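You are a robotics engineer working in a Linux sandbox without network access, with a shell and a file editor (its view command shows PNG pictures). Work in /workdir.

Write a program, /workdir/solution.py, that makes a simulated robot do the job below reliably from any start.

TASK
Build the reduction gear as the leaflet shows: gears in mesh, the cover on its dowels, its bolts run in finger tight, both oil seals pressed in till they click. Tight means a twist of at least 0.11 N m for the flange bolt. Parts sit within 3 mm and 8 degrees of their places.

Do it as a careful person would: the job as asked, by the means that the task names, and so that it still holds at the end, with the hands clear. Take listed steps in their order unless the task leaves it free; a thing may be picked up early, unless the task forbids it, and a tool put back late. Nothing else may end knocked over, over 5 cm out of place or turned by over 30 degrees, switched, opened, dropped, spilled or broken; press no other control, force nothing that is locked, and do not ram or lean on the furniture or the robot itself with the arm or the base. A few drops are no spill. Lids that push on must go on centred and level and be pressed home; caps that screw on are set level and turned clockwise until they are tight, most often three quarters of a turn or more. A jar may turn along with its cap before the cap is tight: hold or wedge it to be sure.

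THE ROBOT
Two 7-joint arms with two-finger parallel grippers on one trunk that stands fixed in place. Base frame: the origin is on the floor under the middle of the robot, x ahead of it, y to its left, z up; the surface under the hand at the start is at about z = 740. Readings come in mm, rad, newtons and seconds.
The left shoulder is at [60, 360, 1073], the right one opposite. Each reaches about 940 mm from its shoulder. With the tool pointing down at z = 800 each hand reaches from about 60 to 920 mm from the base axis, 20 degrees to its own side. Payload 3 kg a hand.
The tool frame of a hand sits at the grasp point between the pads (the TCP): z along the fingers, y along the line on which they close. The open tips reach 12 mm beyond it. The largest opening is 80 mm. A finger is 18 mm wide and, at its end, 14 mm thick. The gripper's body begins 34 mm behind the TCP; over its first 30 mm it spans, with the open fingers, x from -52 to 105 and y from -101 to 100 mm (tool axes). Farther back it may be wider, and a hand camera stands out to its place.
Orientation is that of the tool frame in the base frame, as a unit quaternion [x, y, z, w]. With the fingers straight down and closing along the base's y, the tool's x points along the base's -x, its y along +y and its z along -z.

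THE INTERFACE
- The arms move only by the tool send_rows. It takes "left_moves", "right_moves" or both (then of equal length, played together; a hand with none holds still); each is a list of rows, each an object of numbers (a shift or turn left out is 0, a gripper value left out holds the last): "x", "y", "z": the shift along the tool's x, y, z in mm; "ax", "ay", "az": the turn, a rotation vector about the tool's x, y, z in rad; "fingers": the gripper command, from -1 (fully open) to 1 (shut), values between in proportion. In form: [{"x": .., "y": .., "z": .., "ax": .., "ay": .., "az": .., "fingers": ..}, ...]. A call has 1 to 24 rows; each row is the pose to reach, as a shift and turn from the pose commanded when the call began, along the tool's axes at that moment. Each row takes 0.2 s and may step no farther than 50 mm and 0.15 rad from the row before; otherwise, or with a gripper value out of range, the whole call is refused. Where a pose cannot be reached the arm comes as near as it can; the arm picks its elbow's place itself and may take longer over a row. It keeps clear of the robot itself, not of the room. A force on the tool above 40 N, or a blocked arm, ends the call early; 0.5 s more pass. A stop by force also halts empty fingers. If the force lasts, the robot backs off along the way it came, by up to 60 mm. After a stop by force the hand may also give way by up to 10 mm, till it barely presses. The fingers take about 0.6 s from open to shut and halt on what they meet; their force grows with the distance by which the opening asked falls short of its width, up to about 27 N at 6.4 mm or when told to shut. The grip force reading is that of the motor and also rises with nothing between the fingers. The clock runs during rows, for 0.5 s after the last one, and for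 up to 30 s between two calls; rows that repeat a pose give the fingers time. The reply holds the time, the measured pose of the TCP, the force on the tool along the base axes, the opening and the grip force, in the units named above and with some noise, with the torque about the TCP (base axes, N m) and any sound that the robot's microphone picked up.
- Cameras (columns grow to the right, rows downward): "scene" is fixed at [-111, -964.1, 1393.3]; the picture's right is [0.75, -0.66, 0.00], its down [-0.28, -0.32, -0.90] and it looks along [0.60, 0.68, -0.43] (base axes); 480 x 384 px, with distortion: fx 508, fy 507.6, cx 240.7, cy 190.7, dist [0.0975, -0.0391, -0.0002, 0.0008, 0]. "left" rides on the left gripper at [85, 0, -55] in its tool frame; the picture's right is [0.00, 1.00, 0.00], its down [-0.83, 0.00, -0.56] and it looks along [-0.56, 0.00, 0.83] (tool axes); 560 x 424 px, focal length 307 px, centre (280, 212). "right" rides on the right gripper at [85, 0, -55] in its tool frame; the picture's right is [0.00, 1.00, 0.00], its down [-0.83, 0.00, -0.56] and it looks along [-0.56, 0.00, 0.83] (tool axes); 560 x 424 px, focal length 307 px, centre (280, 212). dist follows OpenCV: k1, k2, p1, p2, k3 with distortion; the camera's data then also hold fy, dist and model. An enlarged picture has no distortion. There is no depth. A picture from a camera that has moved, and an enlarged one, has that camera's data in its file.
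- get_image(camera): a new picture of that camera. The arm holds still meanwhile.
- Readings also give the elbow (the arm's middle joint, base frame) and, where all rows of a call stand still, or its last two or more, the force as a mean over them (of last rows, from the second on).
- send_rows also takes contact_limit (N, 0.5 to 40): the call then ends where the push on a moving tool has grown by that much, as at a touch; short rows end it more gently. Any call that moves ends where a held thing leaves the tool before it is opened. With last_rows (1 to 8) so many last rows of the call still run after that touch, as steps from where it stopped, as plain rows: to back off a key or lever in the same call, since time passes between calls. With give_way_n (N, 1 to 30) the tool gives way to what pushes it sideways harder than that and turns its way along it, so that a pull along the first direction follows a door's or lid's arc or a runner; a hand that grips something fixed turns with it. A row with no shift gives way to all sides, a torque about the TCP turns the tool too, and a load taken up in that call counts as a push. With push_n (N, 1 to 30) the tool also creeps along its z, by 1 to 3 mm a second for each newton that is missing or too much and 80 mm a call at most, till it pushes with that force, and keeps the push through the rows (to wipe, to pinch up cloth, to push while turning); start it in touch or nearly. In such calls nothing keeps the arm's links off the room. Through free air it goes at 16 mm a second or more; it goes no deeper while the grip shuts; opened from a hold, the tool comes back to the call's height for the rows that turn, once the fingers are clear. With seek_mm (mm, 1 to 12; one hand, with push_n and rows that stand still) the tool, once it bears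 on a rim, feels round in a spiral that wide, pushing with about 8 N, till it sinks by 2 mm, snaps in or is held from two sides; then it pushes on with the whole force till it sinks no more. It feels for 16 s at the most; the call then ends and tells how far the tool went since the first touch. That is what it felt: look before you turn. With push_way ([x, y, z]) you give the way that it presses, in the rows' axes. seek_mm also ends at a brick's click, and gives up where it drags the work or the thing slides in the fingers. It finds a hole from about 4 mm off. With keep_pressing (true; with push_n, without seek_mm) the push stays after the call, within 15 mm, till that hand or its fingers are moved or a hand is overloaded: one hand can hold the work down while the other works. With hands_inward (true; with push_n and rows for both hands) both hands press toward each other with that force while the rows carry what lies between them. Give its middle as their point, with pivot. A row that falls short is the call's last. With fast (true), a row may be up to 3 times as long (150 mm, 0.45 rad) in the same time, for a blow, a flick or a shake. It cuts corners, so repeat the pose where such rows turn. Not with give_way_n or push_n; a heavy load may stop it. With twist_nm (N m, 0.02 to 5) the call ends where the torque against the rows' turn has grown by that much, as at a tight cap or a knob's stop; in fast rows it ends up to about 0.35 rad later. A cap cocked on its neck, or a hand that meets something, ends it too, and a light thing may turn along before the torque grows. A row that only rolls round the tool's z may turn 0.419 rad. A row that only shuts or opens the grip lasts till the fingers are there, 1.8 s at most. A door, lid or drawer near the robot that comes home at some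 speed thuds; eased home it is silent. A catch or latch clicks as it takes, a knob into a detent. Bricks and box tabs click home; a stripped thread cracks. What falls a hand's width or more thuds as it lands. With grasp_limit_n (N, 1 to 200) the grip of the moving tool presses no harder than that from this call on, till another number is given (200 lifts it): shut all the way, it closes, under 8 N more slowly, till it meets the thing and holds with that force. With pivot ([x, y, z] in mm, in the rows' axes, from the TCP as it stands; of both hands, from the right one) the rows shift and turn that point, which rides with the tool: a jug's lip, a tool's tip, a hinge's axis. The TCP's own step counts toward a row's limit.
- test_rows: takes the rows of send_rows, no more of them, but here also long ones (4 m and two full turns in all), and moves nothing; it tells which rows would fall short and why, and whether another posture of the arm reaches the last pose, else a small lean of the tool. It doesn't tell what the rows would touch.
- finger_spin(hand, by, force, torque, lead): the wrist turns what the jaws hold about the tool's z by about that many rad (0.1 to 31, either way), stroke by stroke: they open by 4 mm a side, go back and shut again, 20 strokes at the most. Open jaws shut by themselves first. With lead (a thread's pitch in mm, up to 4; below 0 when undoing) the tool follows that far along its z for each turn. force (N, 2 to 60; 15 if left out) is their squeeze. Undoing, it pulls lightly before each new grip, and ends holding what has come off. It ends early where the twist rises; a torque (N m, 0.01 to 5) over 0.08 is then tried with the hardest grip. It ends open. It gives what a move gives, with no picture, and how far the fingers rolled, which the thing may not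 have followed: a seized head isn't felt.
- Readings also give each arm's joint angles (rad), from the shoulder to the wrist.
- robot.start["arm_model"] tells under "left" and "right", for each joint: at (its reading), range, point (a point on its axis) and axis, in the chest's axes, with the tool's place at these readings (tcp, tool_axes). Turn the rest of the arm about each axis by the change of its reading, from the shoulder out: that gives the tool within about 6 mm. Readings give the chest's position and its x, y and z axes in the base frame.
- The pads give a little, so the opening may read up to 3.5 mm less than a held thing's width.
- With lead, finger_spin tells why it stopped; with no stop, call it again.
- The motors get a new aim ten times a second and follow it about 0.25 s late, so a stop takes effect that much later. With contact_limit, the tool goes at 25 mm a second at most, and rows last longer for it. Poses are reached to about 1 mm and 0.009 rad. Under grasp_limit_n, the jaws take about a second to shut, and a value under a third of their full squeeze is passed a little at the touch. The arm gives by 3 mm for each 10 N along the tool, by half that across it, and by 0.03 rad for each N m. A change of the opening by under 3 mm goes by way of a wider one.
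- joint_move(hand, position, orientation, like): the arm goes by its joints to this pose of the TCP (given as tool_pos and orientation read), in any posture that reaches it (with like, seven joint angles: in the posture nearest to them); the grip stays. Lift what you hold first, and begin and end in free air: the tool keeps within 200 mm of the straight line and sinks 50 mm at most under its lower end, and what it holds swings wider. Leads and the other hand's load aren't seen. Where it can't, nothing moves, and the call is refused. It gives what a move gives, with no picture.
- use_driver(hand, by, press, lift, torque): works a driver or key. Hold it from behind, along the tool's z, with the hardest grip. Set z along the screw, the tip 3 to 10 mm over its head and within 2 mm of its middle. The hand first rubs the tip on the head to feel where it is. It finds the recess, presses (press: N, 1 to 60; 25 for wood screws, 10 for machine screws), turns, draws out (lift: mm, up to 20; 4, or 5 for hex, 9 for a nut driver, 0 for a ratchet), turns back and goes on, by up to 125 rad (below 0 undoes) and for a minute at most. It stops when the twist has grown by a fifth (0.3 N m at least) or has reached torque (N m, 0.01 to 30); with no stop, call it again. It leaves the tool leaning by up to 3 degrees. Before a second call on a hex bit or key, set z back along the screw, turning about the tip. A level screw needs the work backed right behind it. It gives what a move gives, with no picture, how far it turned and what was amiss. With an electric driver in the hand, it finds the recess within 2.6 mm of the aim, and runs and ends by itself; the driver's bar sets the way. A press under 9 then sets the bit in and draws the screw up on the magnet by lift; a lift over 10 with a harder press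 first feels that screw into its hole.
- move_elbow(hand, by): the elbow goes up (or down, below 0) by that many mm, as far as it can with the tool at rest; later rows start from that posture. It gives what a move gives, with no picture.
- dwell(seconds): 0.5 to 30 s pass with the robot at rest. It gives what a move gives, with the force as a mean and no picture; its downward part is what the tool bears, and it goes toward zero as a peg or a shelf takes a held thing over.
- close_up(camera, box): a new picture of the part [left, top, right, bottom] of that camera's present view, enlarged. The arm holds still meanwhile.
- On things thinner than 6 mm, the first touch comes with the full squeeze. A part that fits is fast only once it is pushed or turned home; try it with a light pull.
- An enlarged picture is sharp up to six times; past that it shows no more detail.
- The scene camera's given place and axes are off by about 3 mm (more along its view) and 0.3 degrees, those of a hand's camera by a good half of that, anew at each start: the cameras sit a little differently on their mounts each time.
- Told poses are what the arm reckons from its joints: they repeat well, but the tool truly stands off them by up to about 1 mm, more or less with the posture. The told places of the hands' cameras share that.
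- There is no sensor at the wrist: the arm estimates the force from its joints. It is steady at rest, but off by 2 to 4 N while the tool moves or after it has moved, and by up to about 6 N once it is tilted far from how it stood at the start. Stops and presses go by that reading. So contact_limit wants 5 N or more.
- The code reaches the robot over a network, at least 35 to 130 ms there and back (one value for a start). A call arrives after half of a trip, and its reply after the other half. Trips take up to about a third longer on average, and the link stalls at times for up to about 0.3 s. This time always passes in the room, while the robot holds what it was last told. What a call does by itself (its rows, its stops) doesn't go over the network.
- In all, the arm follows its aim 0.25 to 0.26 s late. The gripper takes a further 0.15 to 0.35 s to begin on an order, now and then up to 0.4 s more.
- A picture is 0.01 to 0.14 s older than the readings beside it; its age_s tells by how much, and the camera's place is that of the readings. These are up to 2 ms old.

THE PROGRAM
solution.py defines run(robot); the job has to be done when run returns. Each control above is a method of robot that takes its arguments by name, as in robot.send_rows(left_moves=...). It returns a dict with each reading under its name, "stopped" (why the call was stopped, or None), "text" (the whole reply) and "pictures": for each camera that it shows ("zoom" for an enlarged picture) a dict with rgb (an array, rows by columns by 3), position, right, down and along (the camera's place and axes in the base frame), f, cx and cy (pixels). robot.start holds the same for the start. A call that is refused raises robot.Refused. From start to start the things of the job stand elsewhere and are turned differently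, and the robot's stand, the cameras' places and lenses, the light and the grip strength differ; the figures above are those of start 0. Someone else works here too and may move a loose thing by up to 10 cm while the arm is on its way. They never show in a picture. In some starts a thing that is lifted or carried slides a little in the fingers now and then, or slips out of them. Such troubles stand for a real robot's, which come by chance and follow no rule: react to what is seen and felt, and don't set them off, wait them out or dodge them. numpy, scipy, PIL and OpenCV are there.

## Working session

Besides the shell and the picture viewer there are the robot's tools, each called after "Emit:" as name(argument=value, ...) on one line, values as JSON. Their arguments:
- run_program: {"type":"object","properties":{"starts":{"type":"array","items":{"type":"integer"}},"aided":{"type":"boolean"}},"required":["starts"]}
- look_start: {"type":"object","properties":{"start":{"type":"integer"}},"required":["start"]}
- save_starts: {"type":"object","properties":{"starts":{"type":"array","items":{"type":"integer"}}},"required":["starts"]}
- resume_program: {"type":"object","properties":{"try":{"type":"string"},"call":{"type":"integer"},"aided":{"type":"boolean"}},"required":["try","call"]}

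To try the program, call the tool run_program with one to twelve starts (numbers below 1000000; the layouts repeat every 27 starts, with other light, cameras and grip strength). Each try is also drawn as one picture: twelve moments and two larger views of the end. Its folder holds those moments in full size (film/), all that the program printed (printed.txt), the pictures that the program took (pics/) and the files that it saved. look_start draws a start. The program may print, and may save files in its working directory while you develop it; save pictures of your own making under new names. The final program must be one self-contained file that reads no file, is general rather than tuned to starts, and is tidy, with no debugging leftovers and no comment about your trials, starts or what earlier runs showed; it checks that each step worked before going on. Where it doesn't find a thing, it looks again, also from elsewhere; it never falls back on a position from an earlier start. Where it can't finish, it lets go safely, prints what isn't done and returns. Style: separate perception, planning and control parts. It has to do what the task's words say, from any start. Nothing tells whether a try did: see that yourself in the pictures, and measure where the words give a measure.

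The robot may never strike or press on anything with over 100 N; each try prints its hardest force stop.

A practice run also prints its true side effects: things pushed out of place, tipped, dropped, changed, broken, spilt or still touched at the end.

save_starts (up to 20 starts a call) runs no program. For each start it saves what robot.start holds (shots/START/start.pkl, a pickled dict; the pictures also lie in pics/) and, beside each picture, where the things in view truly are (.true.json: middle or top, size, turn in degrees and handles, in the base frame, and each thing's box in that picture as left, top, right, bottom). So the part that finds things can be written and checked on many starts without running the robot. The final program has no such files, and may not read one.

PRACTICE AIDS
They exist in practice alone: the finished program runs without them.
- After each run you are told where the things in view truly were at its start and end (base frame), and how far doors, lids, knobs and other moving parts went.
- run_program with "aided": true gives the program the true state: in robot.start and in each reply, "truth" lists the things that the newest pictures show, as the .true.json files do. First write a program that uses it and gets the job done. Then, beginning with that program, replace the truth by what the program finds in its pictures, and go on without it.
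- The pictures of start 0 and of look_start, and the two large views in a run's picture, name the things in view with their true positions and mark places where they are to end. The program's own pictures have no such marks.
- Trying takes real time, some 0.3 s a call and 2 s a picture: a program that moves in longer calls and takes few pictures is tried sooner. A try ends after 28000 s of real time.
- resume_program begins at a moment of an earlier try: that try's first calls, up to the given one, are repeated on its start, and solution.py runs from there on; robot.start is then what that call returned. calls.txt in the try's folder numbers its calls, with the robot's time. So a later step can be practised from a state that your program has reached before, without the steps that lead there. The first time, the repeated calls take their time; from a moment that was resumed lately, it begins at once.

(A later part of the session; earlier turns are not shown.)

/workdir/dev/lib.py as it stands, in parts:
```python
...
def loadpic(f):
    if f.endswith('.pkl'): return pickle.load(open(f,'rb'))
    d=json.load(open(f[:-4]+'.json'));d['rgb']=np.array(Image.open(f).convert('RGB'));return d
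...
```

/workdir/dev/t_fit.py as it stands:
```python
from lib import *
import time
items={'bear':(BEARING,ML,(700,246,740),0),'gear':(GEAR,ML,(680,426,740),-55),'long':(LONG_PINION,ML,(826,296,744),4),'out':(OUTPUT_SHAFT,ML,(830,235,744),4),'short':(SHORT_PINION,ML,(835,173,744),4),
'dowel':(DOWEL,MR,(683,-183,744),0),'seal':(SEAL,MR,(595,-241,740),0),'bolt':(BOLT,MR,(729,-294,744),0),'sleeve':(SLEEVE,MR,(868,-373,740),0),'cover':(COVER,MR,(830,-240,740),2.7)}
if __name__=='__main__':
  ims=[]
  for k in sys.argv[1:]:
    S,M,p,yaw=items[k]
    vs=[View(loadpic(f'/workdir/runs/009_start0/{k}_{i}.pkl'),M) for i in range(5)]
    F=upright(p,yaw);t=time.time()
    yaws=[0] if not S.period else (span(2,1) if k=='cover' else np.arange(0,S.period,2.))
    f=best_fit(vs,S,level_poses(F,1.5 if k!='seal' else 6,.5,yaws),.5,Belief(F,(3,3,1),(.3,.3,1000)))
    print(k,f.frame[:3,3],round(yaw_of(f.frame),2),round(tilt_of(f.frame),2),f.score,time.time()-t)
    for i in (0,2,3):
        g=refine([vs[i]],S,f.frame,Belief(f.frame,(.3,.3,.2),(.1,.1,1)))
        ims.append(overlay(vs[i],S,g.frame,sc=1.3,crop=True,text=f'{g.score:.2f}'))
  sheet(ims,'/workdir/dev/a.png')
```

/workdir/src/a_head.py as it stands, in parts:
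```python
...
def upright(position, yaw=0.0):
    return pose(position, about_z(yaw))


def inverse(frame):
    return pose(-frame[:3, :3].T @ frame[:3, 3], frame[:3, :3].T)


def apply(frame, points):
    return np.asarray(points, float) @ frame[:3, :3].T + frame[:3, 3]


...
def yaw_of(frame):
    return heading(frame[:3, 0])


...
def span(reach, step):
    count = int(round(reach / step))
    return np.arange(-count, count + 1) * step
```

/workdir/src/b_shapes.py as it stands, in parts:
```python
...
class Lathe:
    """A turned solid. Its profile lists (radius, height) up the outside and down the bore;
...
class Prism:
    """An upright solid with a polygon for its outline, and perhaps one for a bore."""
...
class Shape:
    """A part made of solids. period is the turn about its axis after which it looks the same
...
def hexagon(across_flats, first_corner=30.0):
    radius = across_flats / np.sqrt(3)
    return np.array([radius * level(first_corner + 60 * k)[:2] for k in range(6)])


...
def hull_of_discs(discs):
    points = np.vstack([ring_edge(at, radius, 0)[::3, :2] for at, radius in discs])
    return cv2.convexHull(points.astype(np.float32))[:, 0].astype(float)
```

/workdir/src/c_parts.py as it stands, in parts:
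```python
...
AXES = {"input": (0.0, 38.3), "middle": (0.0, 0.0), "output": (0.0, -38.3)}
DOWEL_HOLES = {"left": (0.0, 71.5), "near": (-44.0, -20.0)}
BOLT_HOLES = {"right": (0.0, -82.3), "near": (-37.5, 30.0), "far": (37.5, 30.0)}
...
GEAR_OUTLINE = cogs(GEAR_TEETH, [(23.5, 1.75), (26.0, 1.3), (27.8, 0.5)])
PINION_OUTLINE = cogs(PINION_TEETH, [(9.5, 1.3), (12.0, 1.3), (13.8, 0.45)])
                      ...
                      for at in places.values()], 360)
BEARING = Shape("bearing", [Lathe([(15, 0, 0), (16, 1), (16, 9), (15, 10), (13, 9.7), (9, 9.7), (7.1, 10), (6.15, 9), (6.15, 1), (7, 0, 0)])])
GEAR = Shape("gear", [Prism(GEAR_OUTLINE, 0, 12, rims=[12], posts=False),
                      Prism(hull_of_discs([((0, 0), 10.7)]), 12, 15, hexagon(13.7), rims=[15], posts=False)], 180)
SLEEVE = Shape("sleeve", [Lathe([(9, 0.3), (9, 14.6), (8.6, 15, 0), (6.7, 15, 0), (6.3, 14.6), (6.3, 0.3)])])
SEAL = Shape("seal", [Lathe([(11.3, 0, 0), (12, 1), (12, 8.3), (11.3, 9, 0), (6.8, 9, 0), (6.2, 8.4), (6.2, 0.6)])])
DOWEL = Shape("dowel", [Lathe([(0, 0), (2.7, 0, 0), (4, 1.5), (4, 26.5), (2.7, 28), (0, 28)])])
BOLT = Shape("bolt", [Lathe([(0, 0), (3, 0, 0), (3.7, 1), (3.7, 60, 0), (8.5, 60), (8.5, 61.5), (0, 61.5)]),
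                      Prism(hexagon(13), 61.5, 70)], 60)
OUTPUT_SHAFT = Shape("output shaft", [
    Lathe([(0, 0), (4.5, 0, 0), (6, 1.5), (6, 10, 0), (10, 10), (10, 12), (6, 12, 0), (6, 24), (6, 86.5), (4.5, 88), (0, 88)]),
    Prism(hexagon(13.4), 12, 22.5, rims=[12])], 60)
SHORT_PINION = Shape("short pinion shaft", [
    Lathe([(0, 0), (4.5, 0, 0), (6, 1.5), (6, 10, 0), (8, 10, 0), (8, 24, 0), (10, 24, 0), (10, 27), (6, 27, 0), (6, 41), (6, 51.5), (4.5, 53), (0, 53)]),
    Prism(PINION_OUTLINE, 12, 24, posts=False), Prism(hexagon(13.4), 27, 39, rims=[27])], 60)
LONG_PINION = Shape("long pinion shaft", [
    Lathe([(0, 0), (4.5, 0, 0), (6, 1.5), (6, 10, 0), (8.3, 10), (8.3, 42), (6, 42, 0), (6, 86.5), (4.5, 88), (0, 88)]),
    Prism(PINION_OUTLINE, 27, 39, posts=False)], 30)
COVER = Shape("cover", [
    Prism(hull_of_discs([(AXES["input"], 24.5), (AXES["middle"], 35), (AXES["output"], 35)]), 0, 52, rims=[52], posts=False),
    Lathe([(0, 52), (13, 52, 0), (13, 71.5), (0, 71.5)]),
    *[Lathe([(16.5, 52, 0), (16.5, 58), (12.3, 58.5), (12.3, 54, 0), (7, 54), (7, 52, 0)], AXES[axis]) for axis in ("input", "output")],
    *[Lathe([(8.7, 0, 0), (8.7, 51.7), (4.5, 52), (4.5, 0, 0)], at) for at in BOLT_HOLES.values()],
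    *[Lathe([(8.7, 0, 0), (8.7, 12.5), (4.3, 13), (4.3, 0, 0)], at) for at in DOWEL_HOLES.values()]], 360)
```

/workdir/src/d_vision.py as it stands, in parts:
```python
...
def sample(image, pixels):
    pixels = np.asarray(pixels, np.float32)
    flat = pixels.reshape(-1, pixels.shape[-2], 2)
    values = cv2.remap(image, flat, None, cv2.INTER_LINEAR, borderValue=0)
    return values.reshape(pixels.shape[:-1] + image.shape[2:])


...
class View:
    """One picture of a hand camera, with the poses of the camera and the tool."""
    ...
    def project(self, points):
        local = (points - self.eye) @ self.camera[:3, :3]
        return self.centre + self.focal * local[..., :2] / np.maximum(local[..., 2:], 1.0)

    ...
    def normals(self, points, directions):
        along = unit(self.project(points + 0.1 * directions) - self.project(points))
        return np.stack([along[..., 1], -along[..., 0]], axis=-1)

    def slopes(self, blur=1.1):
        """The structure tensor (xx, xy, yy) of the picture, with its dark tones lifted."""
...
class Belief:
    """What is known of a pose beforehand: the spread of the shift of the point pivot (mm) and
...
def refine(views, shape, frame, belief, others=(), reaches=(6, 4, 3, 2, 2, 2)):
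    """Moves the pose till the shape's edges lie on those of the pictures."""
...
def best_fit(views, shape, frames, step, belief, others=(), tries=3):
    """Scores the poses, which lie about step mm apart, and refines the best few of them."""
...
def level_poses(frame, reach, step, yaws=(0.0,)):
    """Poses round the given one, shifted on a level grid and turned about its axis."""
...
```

View /workdir/dev/a.png

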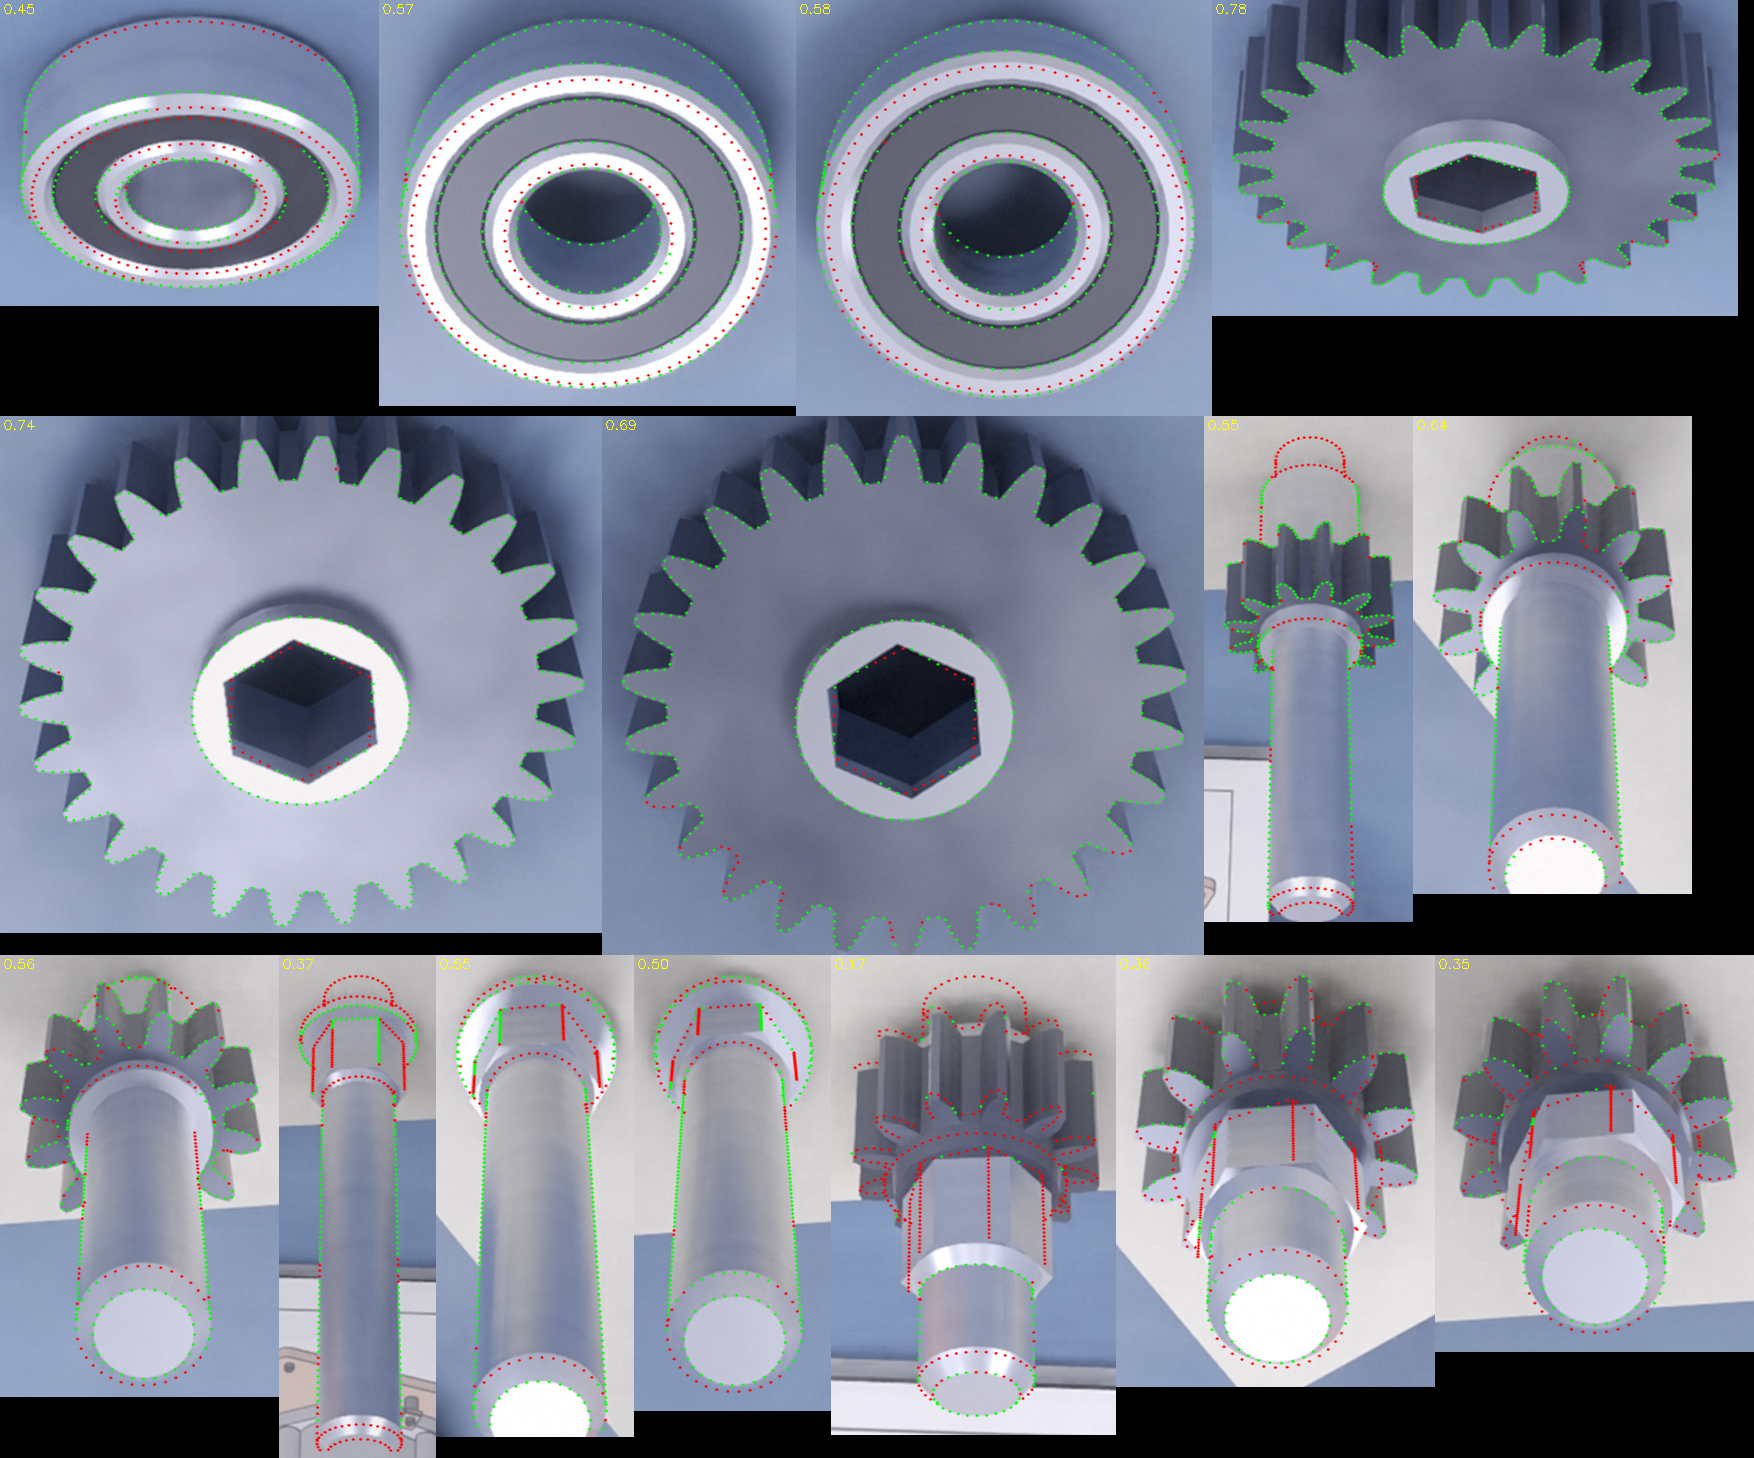

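```bash
cd /workdir && python3 - <<'E'
s=open('src/c_parts.py').read()
s=s.replace("Prism(PINION_OUTLINE, 12, 24, posts=False), Prism(hexagon(13.4), 27, 39, rims=[27])","Prism(PINION_OUTLINE, 12, 24, posts=False), Prism(hexagon(14, 15), 27, 39, rims=[27])").replace("hexagon(13.4)","hexagon(14)").replace("hexagon(13.7)","hexagon(14.4)")
open('src/c_parts.py','w').write(s)
E
cat > dev/t_dims.py <<'E'
from t_fit import *
from scipy.ndimage import maximum_filter
def getfits(k):
    S,M,p,yaw=items[k]
    vs=[View(loadpic(f'/workdir/runs/009_start0/{k}_{i}.pkl'),M) for i in range(5)]
    F=upright(p,yaw)
    yaws=[0] if not S.period else (span(2,1) if k=='cover' else np.arange(0,S.period,2.))
    f=best_fit(vs,S,level_poses(F,1.5 if k!='seal' else 6,.5,yaws),.5,Belief(F,(3,3,.02),(.02,.02,1000)))
    return S,vs,f,[refine([v],S,f.frame,Belief(f.frame,(.2,.2,.02),(.02,.02,.3))).frame for v in vs]
def scan(S,vs,Fs,at,rs,zs):
    a=np.arange(90)*2*np.pi/90;A=np.zeros((len(zs),len(rs)));N=A.copy()
    for v,F in zip(vs,Fs):
        eye=apply(inverse(F),v.eye)
        for iz,z in enumerate(zs):
            P=np.stack([at[0]+rs[:,None]*np.cos(a),at[1]+rs[:,None]*np.sin(a),np.full((len(rs),90),z)],-1);D=np.stack([-np.sin(a),np.cos(a),0*a],-1)
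            o=apply(F,P);u=v.project(o);n=v.normals(o,D@F[:3,:3].T);t=sample(v.slopes(.8),u)
            ac=np.maximum(t[...,0]*n[...,0]**2+2*t[...,1]*n[...,0]*n[...,1]+t[...,2]*n[...,1]**2,0)
            A[iz]+=(ac**.35*(ac/(t[...,0]+t[...,2]+1e-6))**4).mean(1)
    return A
if __name__=='__main__':
  for k in sys.argv[1:]:
    S,vs,f,Fs=getfits(k);print('==',k,f.frame[:3,3],round(yaw_of(f.frame),1),round(f.score,2))
    for so in S.solids:
        if not isinstance(so,Lathe): continue
        for (r,z) in so.profile:
            if r==0: continue
            rs=r+span(.8,.05);zs=z+span(1.2,.1);A=scan(S,vs,Fs,so.at,rs,zs)
            pk=np.argwhere((A==maximum_filter(A,7))&(A>.45*A.max()));pk=sorted([p for p in pk if 0<p[0]<len(zs)-1 and 0<p[1]<len(rs)-1],key=lambda p:-A[tuple(p)])[:2]
            if A.max()>2.5: print('  ',so.at if so.at.any() else '',(float(r),float(z)),'->',' '.join(f'({rs[j]:.2f},{zs[i]:.1f}):{A[i,j]:.1f}' for i,j in pk))
E
cd dev && python3 t_dims.py bear long out short dowel seal bolt sleeve cover
```

```text
== bear [699.52 245.72 740.02] 157.4 0.49
    (15.0, 0.0) -> (15.20,-1.1):8.3 (14.75,-0.2):7.7
    (16.0, 1.0) -> (16.15,1.1):13.0 (16.50,0.7):9.7
    (16.0, 9.0) -> (16.05,9.4):27.1
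    (15.0, 10.0) -> (15.35,10.2):23.9
    (13.0, 9.7) -> (13.15,9.4):51.4
    (9.0, 9.7) -> (8.85,9.4):50.4
    (7.1, 10.0) -> (6.85,10.2):29.3
    (6.15, 9.0) -> (6.15,9.4):44.0
    (6.15, 1.0) -> (6.10,1.0):17.8
    (7.0, 0.0) -> 
== long [824.9  296.47 744.01] 19.5 0.37
    (4.5, 0.0) -> (3.75,-0.8):2.9
    (6.0, 1.5) -> (5.90,2.4):3.7
    (6.0, 10.0) -> (5.90,9.4):2.3
    (8.3, 10.0) -> (7.95,9.0):7.1
    (8.3, 42.0) -> (8.15,42.4):20.5
    (6.0, 42.0) -> (6.05,42.4):6.4
    (6.0, 86.5) -> (6.05,85.6):17.1
    (4.5, 88.0) -> (4.45,87.6):16.4
== out [829.95 234.71 744.  ] 5.3 0.41
    (4.5, 0.0) -> (4.10,-0.8):3.1 (4.80,0.0):2.4
    (6.0, 1.5) -> (5.55,2.2):3.1 (6.25,0.9):2.6
    (6.0, 10.0) -> 
    (10.0, 10.0) -> 
    (10.0, 12.0) -> (10.05,12.7):10.4
    (6.0, 12.0) -> (5.80,13.1):2.2 (5.75,11.2):2.0
    (6.0, 24.0) -> 
    (6.0, 86.5) -> (6.00,85.8):16.2
    (4.5, 88.0) -> (4.45,88.0):15.8
== short [834.5  172.83 744.01] 19.5 0.32
    (4.5, 0.0) -> (3.95,-1.1):2.9
    (6.0, 1.5) -> (5.45,0.7):2.7
    (6.0, 10.0) -> (5.50,9.7):2.7 (5.55,10.8):2.5
    (8.0, 10.0) -> (7.60,9.6):4.0
    (8.0, 24.0) -> (8.10,24.8):4.5 (7.35,24.2):4.0
    (10.0, 24.0) -> (9.40,25.1):7.9
    (10.0, 27.0) -> 
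    (6.0, 27.0) -> 
    (6.0, 41.0) -> (6.20,41.2):7.4
    (6.0, 51.5) -> (6.00,50.8):16.5
    (4.5, 53.0) -> (4.45,52.7):17.5
== dowel [ 682.3  -181.29  744.  ] -56.5 0.21
    (4.0, 1.5) -> 
    (4.0, 26.5) -> (4.00,26.5):22.7
    (2.7, 28.0) -> (3.00,28.0):22.3
== seal [ 600.27 -244.53  740.  ] -102.8 0.19
    (11.3, 0.0) -> (12.00,0.3):6.0
    (12.0, 1.0) -> (12.00,0.3):6.0
    (12.0, 8.3) -> (11.90,9.2):8.8
    (11.3, 9.0) -> (11.90,9.2):8.8
    (6.8, 9.0) -> (6.30,9.9):10.8 (7.35,9.7):8.3
    (6.2, 8.4) -> (5.55,9.4):9.7
    (6.2, 0.6) -> (5.50,0.6):3.8
== bolt [ 728.06 -292.99  743.99] 31.4 0.45
    (8.5, 60.0) -> (8.60,59.3):31.4
    (8.5, 61.5) -> 
== sleeve [ 866.89 -371.58  740.  ] -95.0 0.42
    (9.0, 0.3) -> (8.95,0.5):12.3
    (9.0, 14.6) -> (8.90,14.5):38.8 (8.50,15.0):29.5
    (8.6, 15.0) -> (8.90,14.5):38.8 (8.50,15.0):29.5
    (6.7, 15.0) -> (6.25,14.5):57.8 (6.65,15.0):40.3
    (6.3, 14.6) -> (6.25,14.5):57.8 (6.65,15.0):40.3
    (6.3, 0.3) -> (6.20,0.6):12.5
== cover [ 830.01 -240.01  740.01] 2.2 0.39
    (13.0, 52.0) -> 
    (13.0, 71.5) -> (13.00,71.8):17.4
   [ 0.  38.3] (16.5, 52.0) -> 
   [ 0.  38.3] (16.5, 58.0) -> (16.25,58.1):16.2
   [ 0.  38.3] (12.3, 58.5) -> 
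   [ 0.  38.3] (12.3, 54.0) -> 
   [ 0.  38.3] (7.0, 54.0) -> 
   [ 0.  38.3] (7.0, 52.0) -> 
   [  0.  -38.3] (16.5, 52.0) -> (16.85,52.5):17.5
   [  0.  -38.3] (16.5, 58.0) -> 
   [  0.  -38.3] (12.3, 58.5) -> 
   [  0.  -38.3] (12.3, 54.0) -> (12.85,54.3):11.6
   [  0.  -38.3] (7.0, 54.0) -> 
   [  0.  -38.3] (7.0, 52.0) -> 
   [  0.  -82.3] (8.7, 0.0) -> (9.25,0.7):3.6
   [  0.  -82.3] (8.7, 51.7) -> (9.35,52.3):15.9
   [  0.  -82.3] (4.5, 52.0) -> (4.60,52.3):38.5
   [  0.  -82.3] (4.5, 0.0) -> (3.80,-1.1):2.8
   [-37.5  30. ] (8.7, 0.0) -> 
   [-37.5  30. ] (8.7, 51.7) -> (9.40,51.7):25.8
   [-37.5  30. ] (4.5, 52.0) -> (4.55,51.8):57.1
   [37.5 30. ] (8.7, 0.0) -> (9.00,-0.8):6.0 (9.05,0.2):6.0
   [37.5 30. ] (8.7, 51.7) -> (9.35,52.4):30.4
   [37.5 30. ] (4.5, 52.0) -> (4.55,52.0):56.6
   [37.5 30. ] (4.5, 0.0) -> (4.75,0.8):2.7
   [ 0.  71.5] (8.7, 0.0) -> 
   [ 0.  71.5] (8.7, 12.5) -> 
   [ 0.  71.5] (4.3, 13.0) -> (4.35,13.1):18.7
   [ 0.  71.5] (4.3, 0.0) -> 
   [-44. -20.] (8.7, 0.0) -> (8.10,-1.0):6.0 (9.35,0.1):4.5
   [-44. -20.] (8.7, 12.5) -> (9.25,13.1):15.4
   [-44. -20.] (4.3, 13.0) -> (4.25,13.6):25.0
   [-44. -20.] (4.3, 0.0) -> (4.45,-0.5):5.8
```

```bash
cd /workdir && python3 - <<'E'
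s=open('src/c_parts.py').read()
a=s.index('BEARING =')
s=s[:a]+'''BEARING = Shape("bearing", [Lathe([
    (15.3, 0, 0), (16, 0.8), (16, 9.25), (15.3, 10), (13.15, 9.25), (8.85, 9.25), (6.85, 10),
    (6.15, 9.25), (6.15, 0.8), (6.85, 0, 0)])])
GEAR = Shape("gear", [
    Prism(GEAR_OUTLINE, 0, 12, rims=[12], posts=False),
    Prism(hull_of_discs([((0, 0), 10.7)]), 12, 15, hexagon(14.4), rims=[15], posts=False)], 180)
SLEEVE = Shape("sleeve", [Lathe([
    (8.9, 0.5), (8.9, 14.5), (8.5, 15), (6.65, 15), (6.25, 14.5), (6.25, 0.5)])])
SEAL = Shape("seal", [Lathe([
    (11.5, 0, 0), (12.4, 1), (12.4, 9), (11.5, 10), (6.9, 10), (6.1, 9.2), (6.1, 0.8)])])
DOWEL = Shape("dowel", [Lathe([(0, 0), (3, 0, 0), (4, 1.5), (4, 26.5), (3, 28), (0, 28)])])
BOLT = Shape("bolt", [
    Lathe([(0, 0), (3, 0, 0), (3.7, 1), (3.7, 58, 0), (8.6, 58, 0), (8.6, 59.3), (0, 60)]),
    Prism(hexagon(13), 60, 70)], 60)
JOURNAL = [(0, 0), (4.5, 0, 0), (6, 2), (6, 10, 0)]
OUTPUT_SHAFT = Shape("output shaft", [
    Lathe(JOURNAL + [(10, 10), (10, 12.5), (6, 12.5, 0), (6, 25.5), (6, 85.8), (4.45, 87.8), (0, 87.8)]),
    Prism(hexagon(14), 12.5, 22.5, rims=[12.5])], 60)
SHORT_PINION = Shape("short pinion shaft", [
    Lathe(JOURNAL + [(8, 10, 0), (8, 24.5, 0), (9.4, 24.5, 0), (9.4, 27.5), (6, 27.5, 0), (6, 41.2),
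                     (6, 50.8), (4.45, 52.8), (0, 52.8)]),
    Prism(PINION_OUTLINE, 12.5, 24.5, posts=False),
    Prism(hexagon(14, 15), 27.5, 38, rims=[27.5])], 60)
LONG_PINION = Shape("long pinion shaft", [
    Lathe(JOURNAL + [(8.1, 10), (8.1, 42.5), (6, 42.5), (6, 85.8), (4.45, 87.8), (0, 87.8)]),
    Prism(PINION_OUTLINE, 27.5, 39.5, posts=False)], 30)
COVER = Shape("cover", [
    Prism(hull_of_discs([(AXES["input"], 24.5), (AXES["middle"], 35), (AXES["output"], 35)]),
          0, 52, rims=[52], posts=False),
    Lathe([(0, 52), (13, 52, 0), (13, 71.8), (0, 71.8)]),
    *[Lathe([(16.8, 52, 0), (16.8, 58), (12.8, 58.5), (12.8, 54, 0), (7, 54), (7, 52, 0)], AXES[axis])
      for axis in ("input", "output")],
    *[Lathe([(9.35, 0, 0), (9.35, 52), (4.55, 52), (4.55, 0, 0)], at) for at in BOLT_HOLES.values()],
    *[Lathe([(9.3, 0, 0), (9.3, 13), (4.3, 13.3), (4.3, 0, 0)], at) for at in DOWEL_HOLES.values()]], 360)


'''
open('src/c_parts.py','w').write(s)
s=open('dev/t_fit.py').read().replace("(595,-241,740)","(603,-245,740)").replace("(683,-183,744)","(682.5,-181.5,744)").replace("(868,-373,740)","(867,-372,740)").replace("(729,-294,744)","(728,-293,744)")
open('dev/t_fit.py','w').write(s)
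E
cd dev && python3 t_fit.py  short dowel seal bolt sleeve cover; python3 t_dims.py seal
```

```text
short [834.59 172.83 744.63] 19.48 0.06 0.473275321067329 1.0154664516448975
dowel [ 682.18 -181.31  744.13] -5.84 0.11 0.4944644378138697 0.38356876373291016
seal [ 601.05 -244.5   740.12] -26.53 0.85 0.27191193037477124 0.5770807266235352
bolt [ 727.97 -292.86  744.04] 31.34 0.12 0.46490495099281304 0.529315710067749
sleeve [ 866.89 -371.52  739.98] -10.44 0.09 0.5551900089617791 0.3117837905883789
cover [ 829.98 -240.01  740.27] 2.69 0.1 0.5282259731197293 0.6381497383117676
== seal [ 601.83 -245.38  740.01] -28.3 0.26
    (11.5, 0.0) -> (11.70,-1.1):6.0
    (12.4, 1.0) -> (12.35,0.3):7.1 (13.10,0.4):6.3
    (12.4, 9.0) -> (12.65,9.7):11.7
    (11.5, 10.0) -> (11.70,10.1):4.6
    (6.9, 10.0) -> (6.95,9.8):16.4 (6.15,9.2):16.0
    (6.1, 9.2) -> (6.15,9.2):16.0
    (6.1, 0.8) -> (6.80,0.7):6.7 (6.75,1.8):6.0
```

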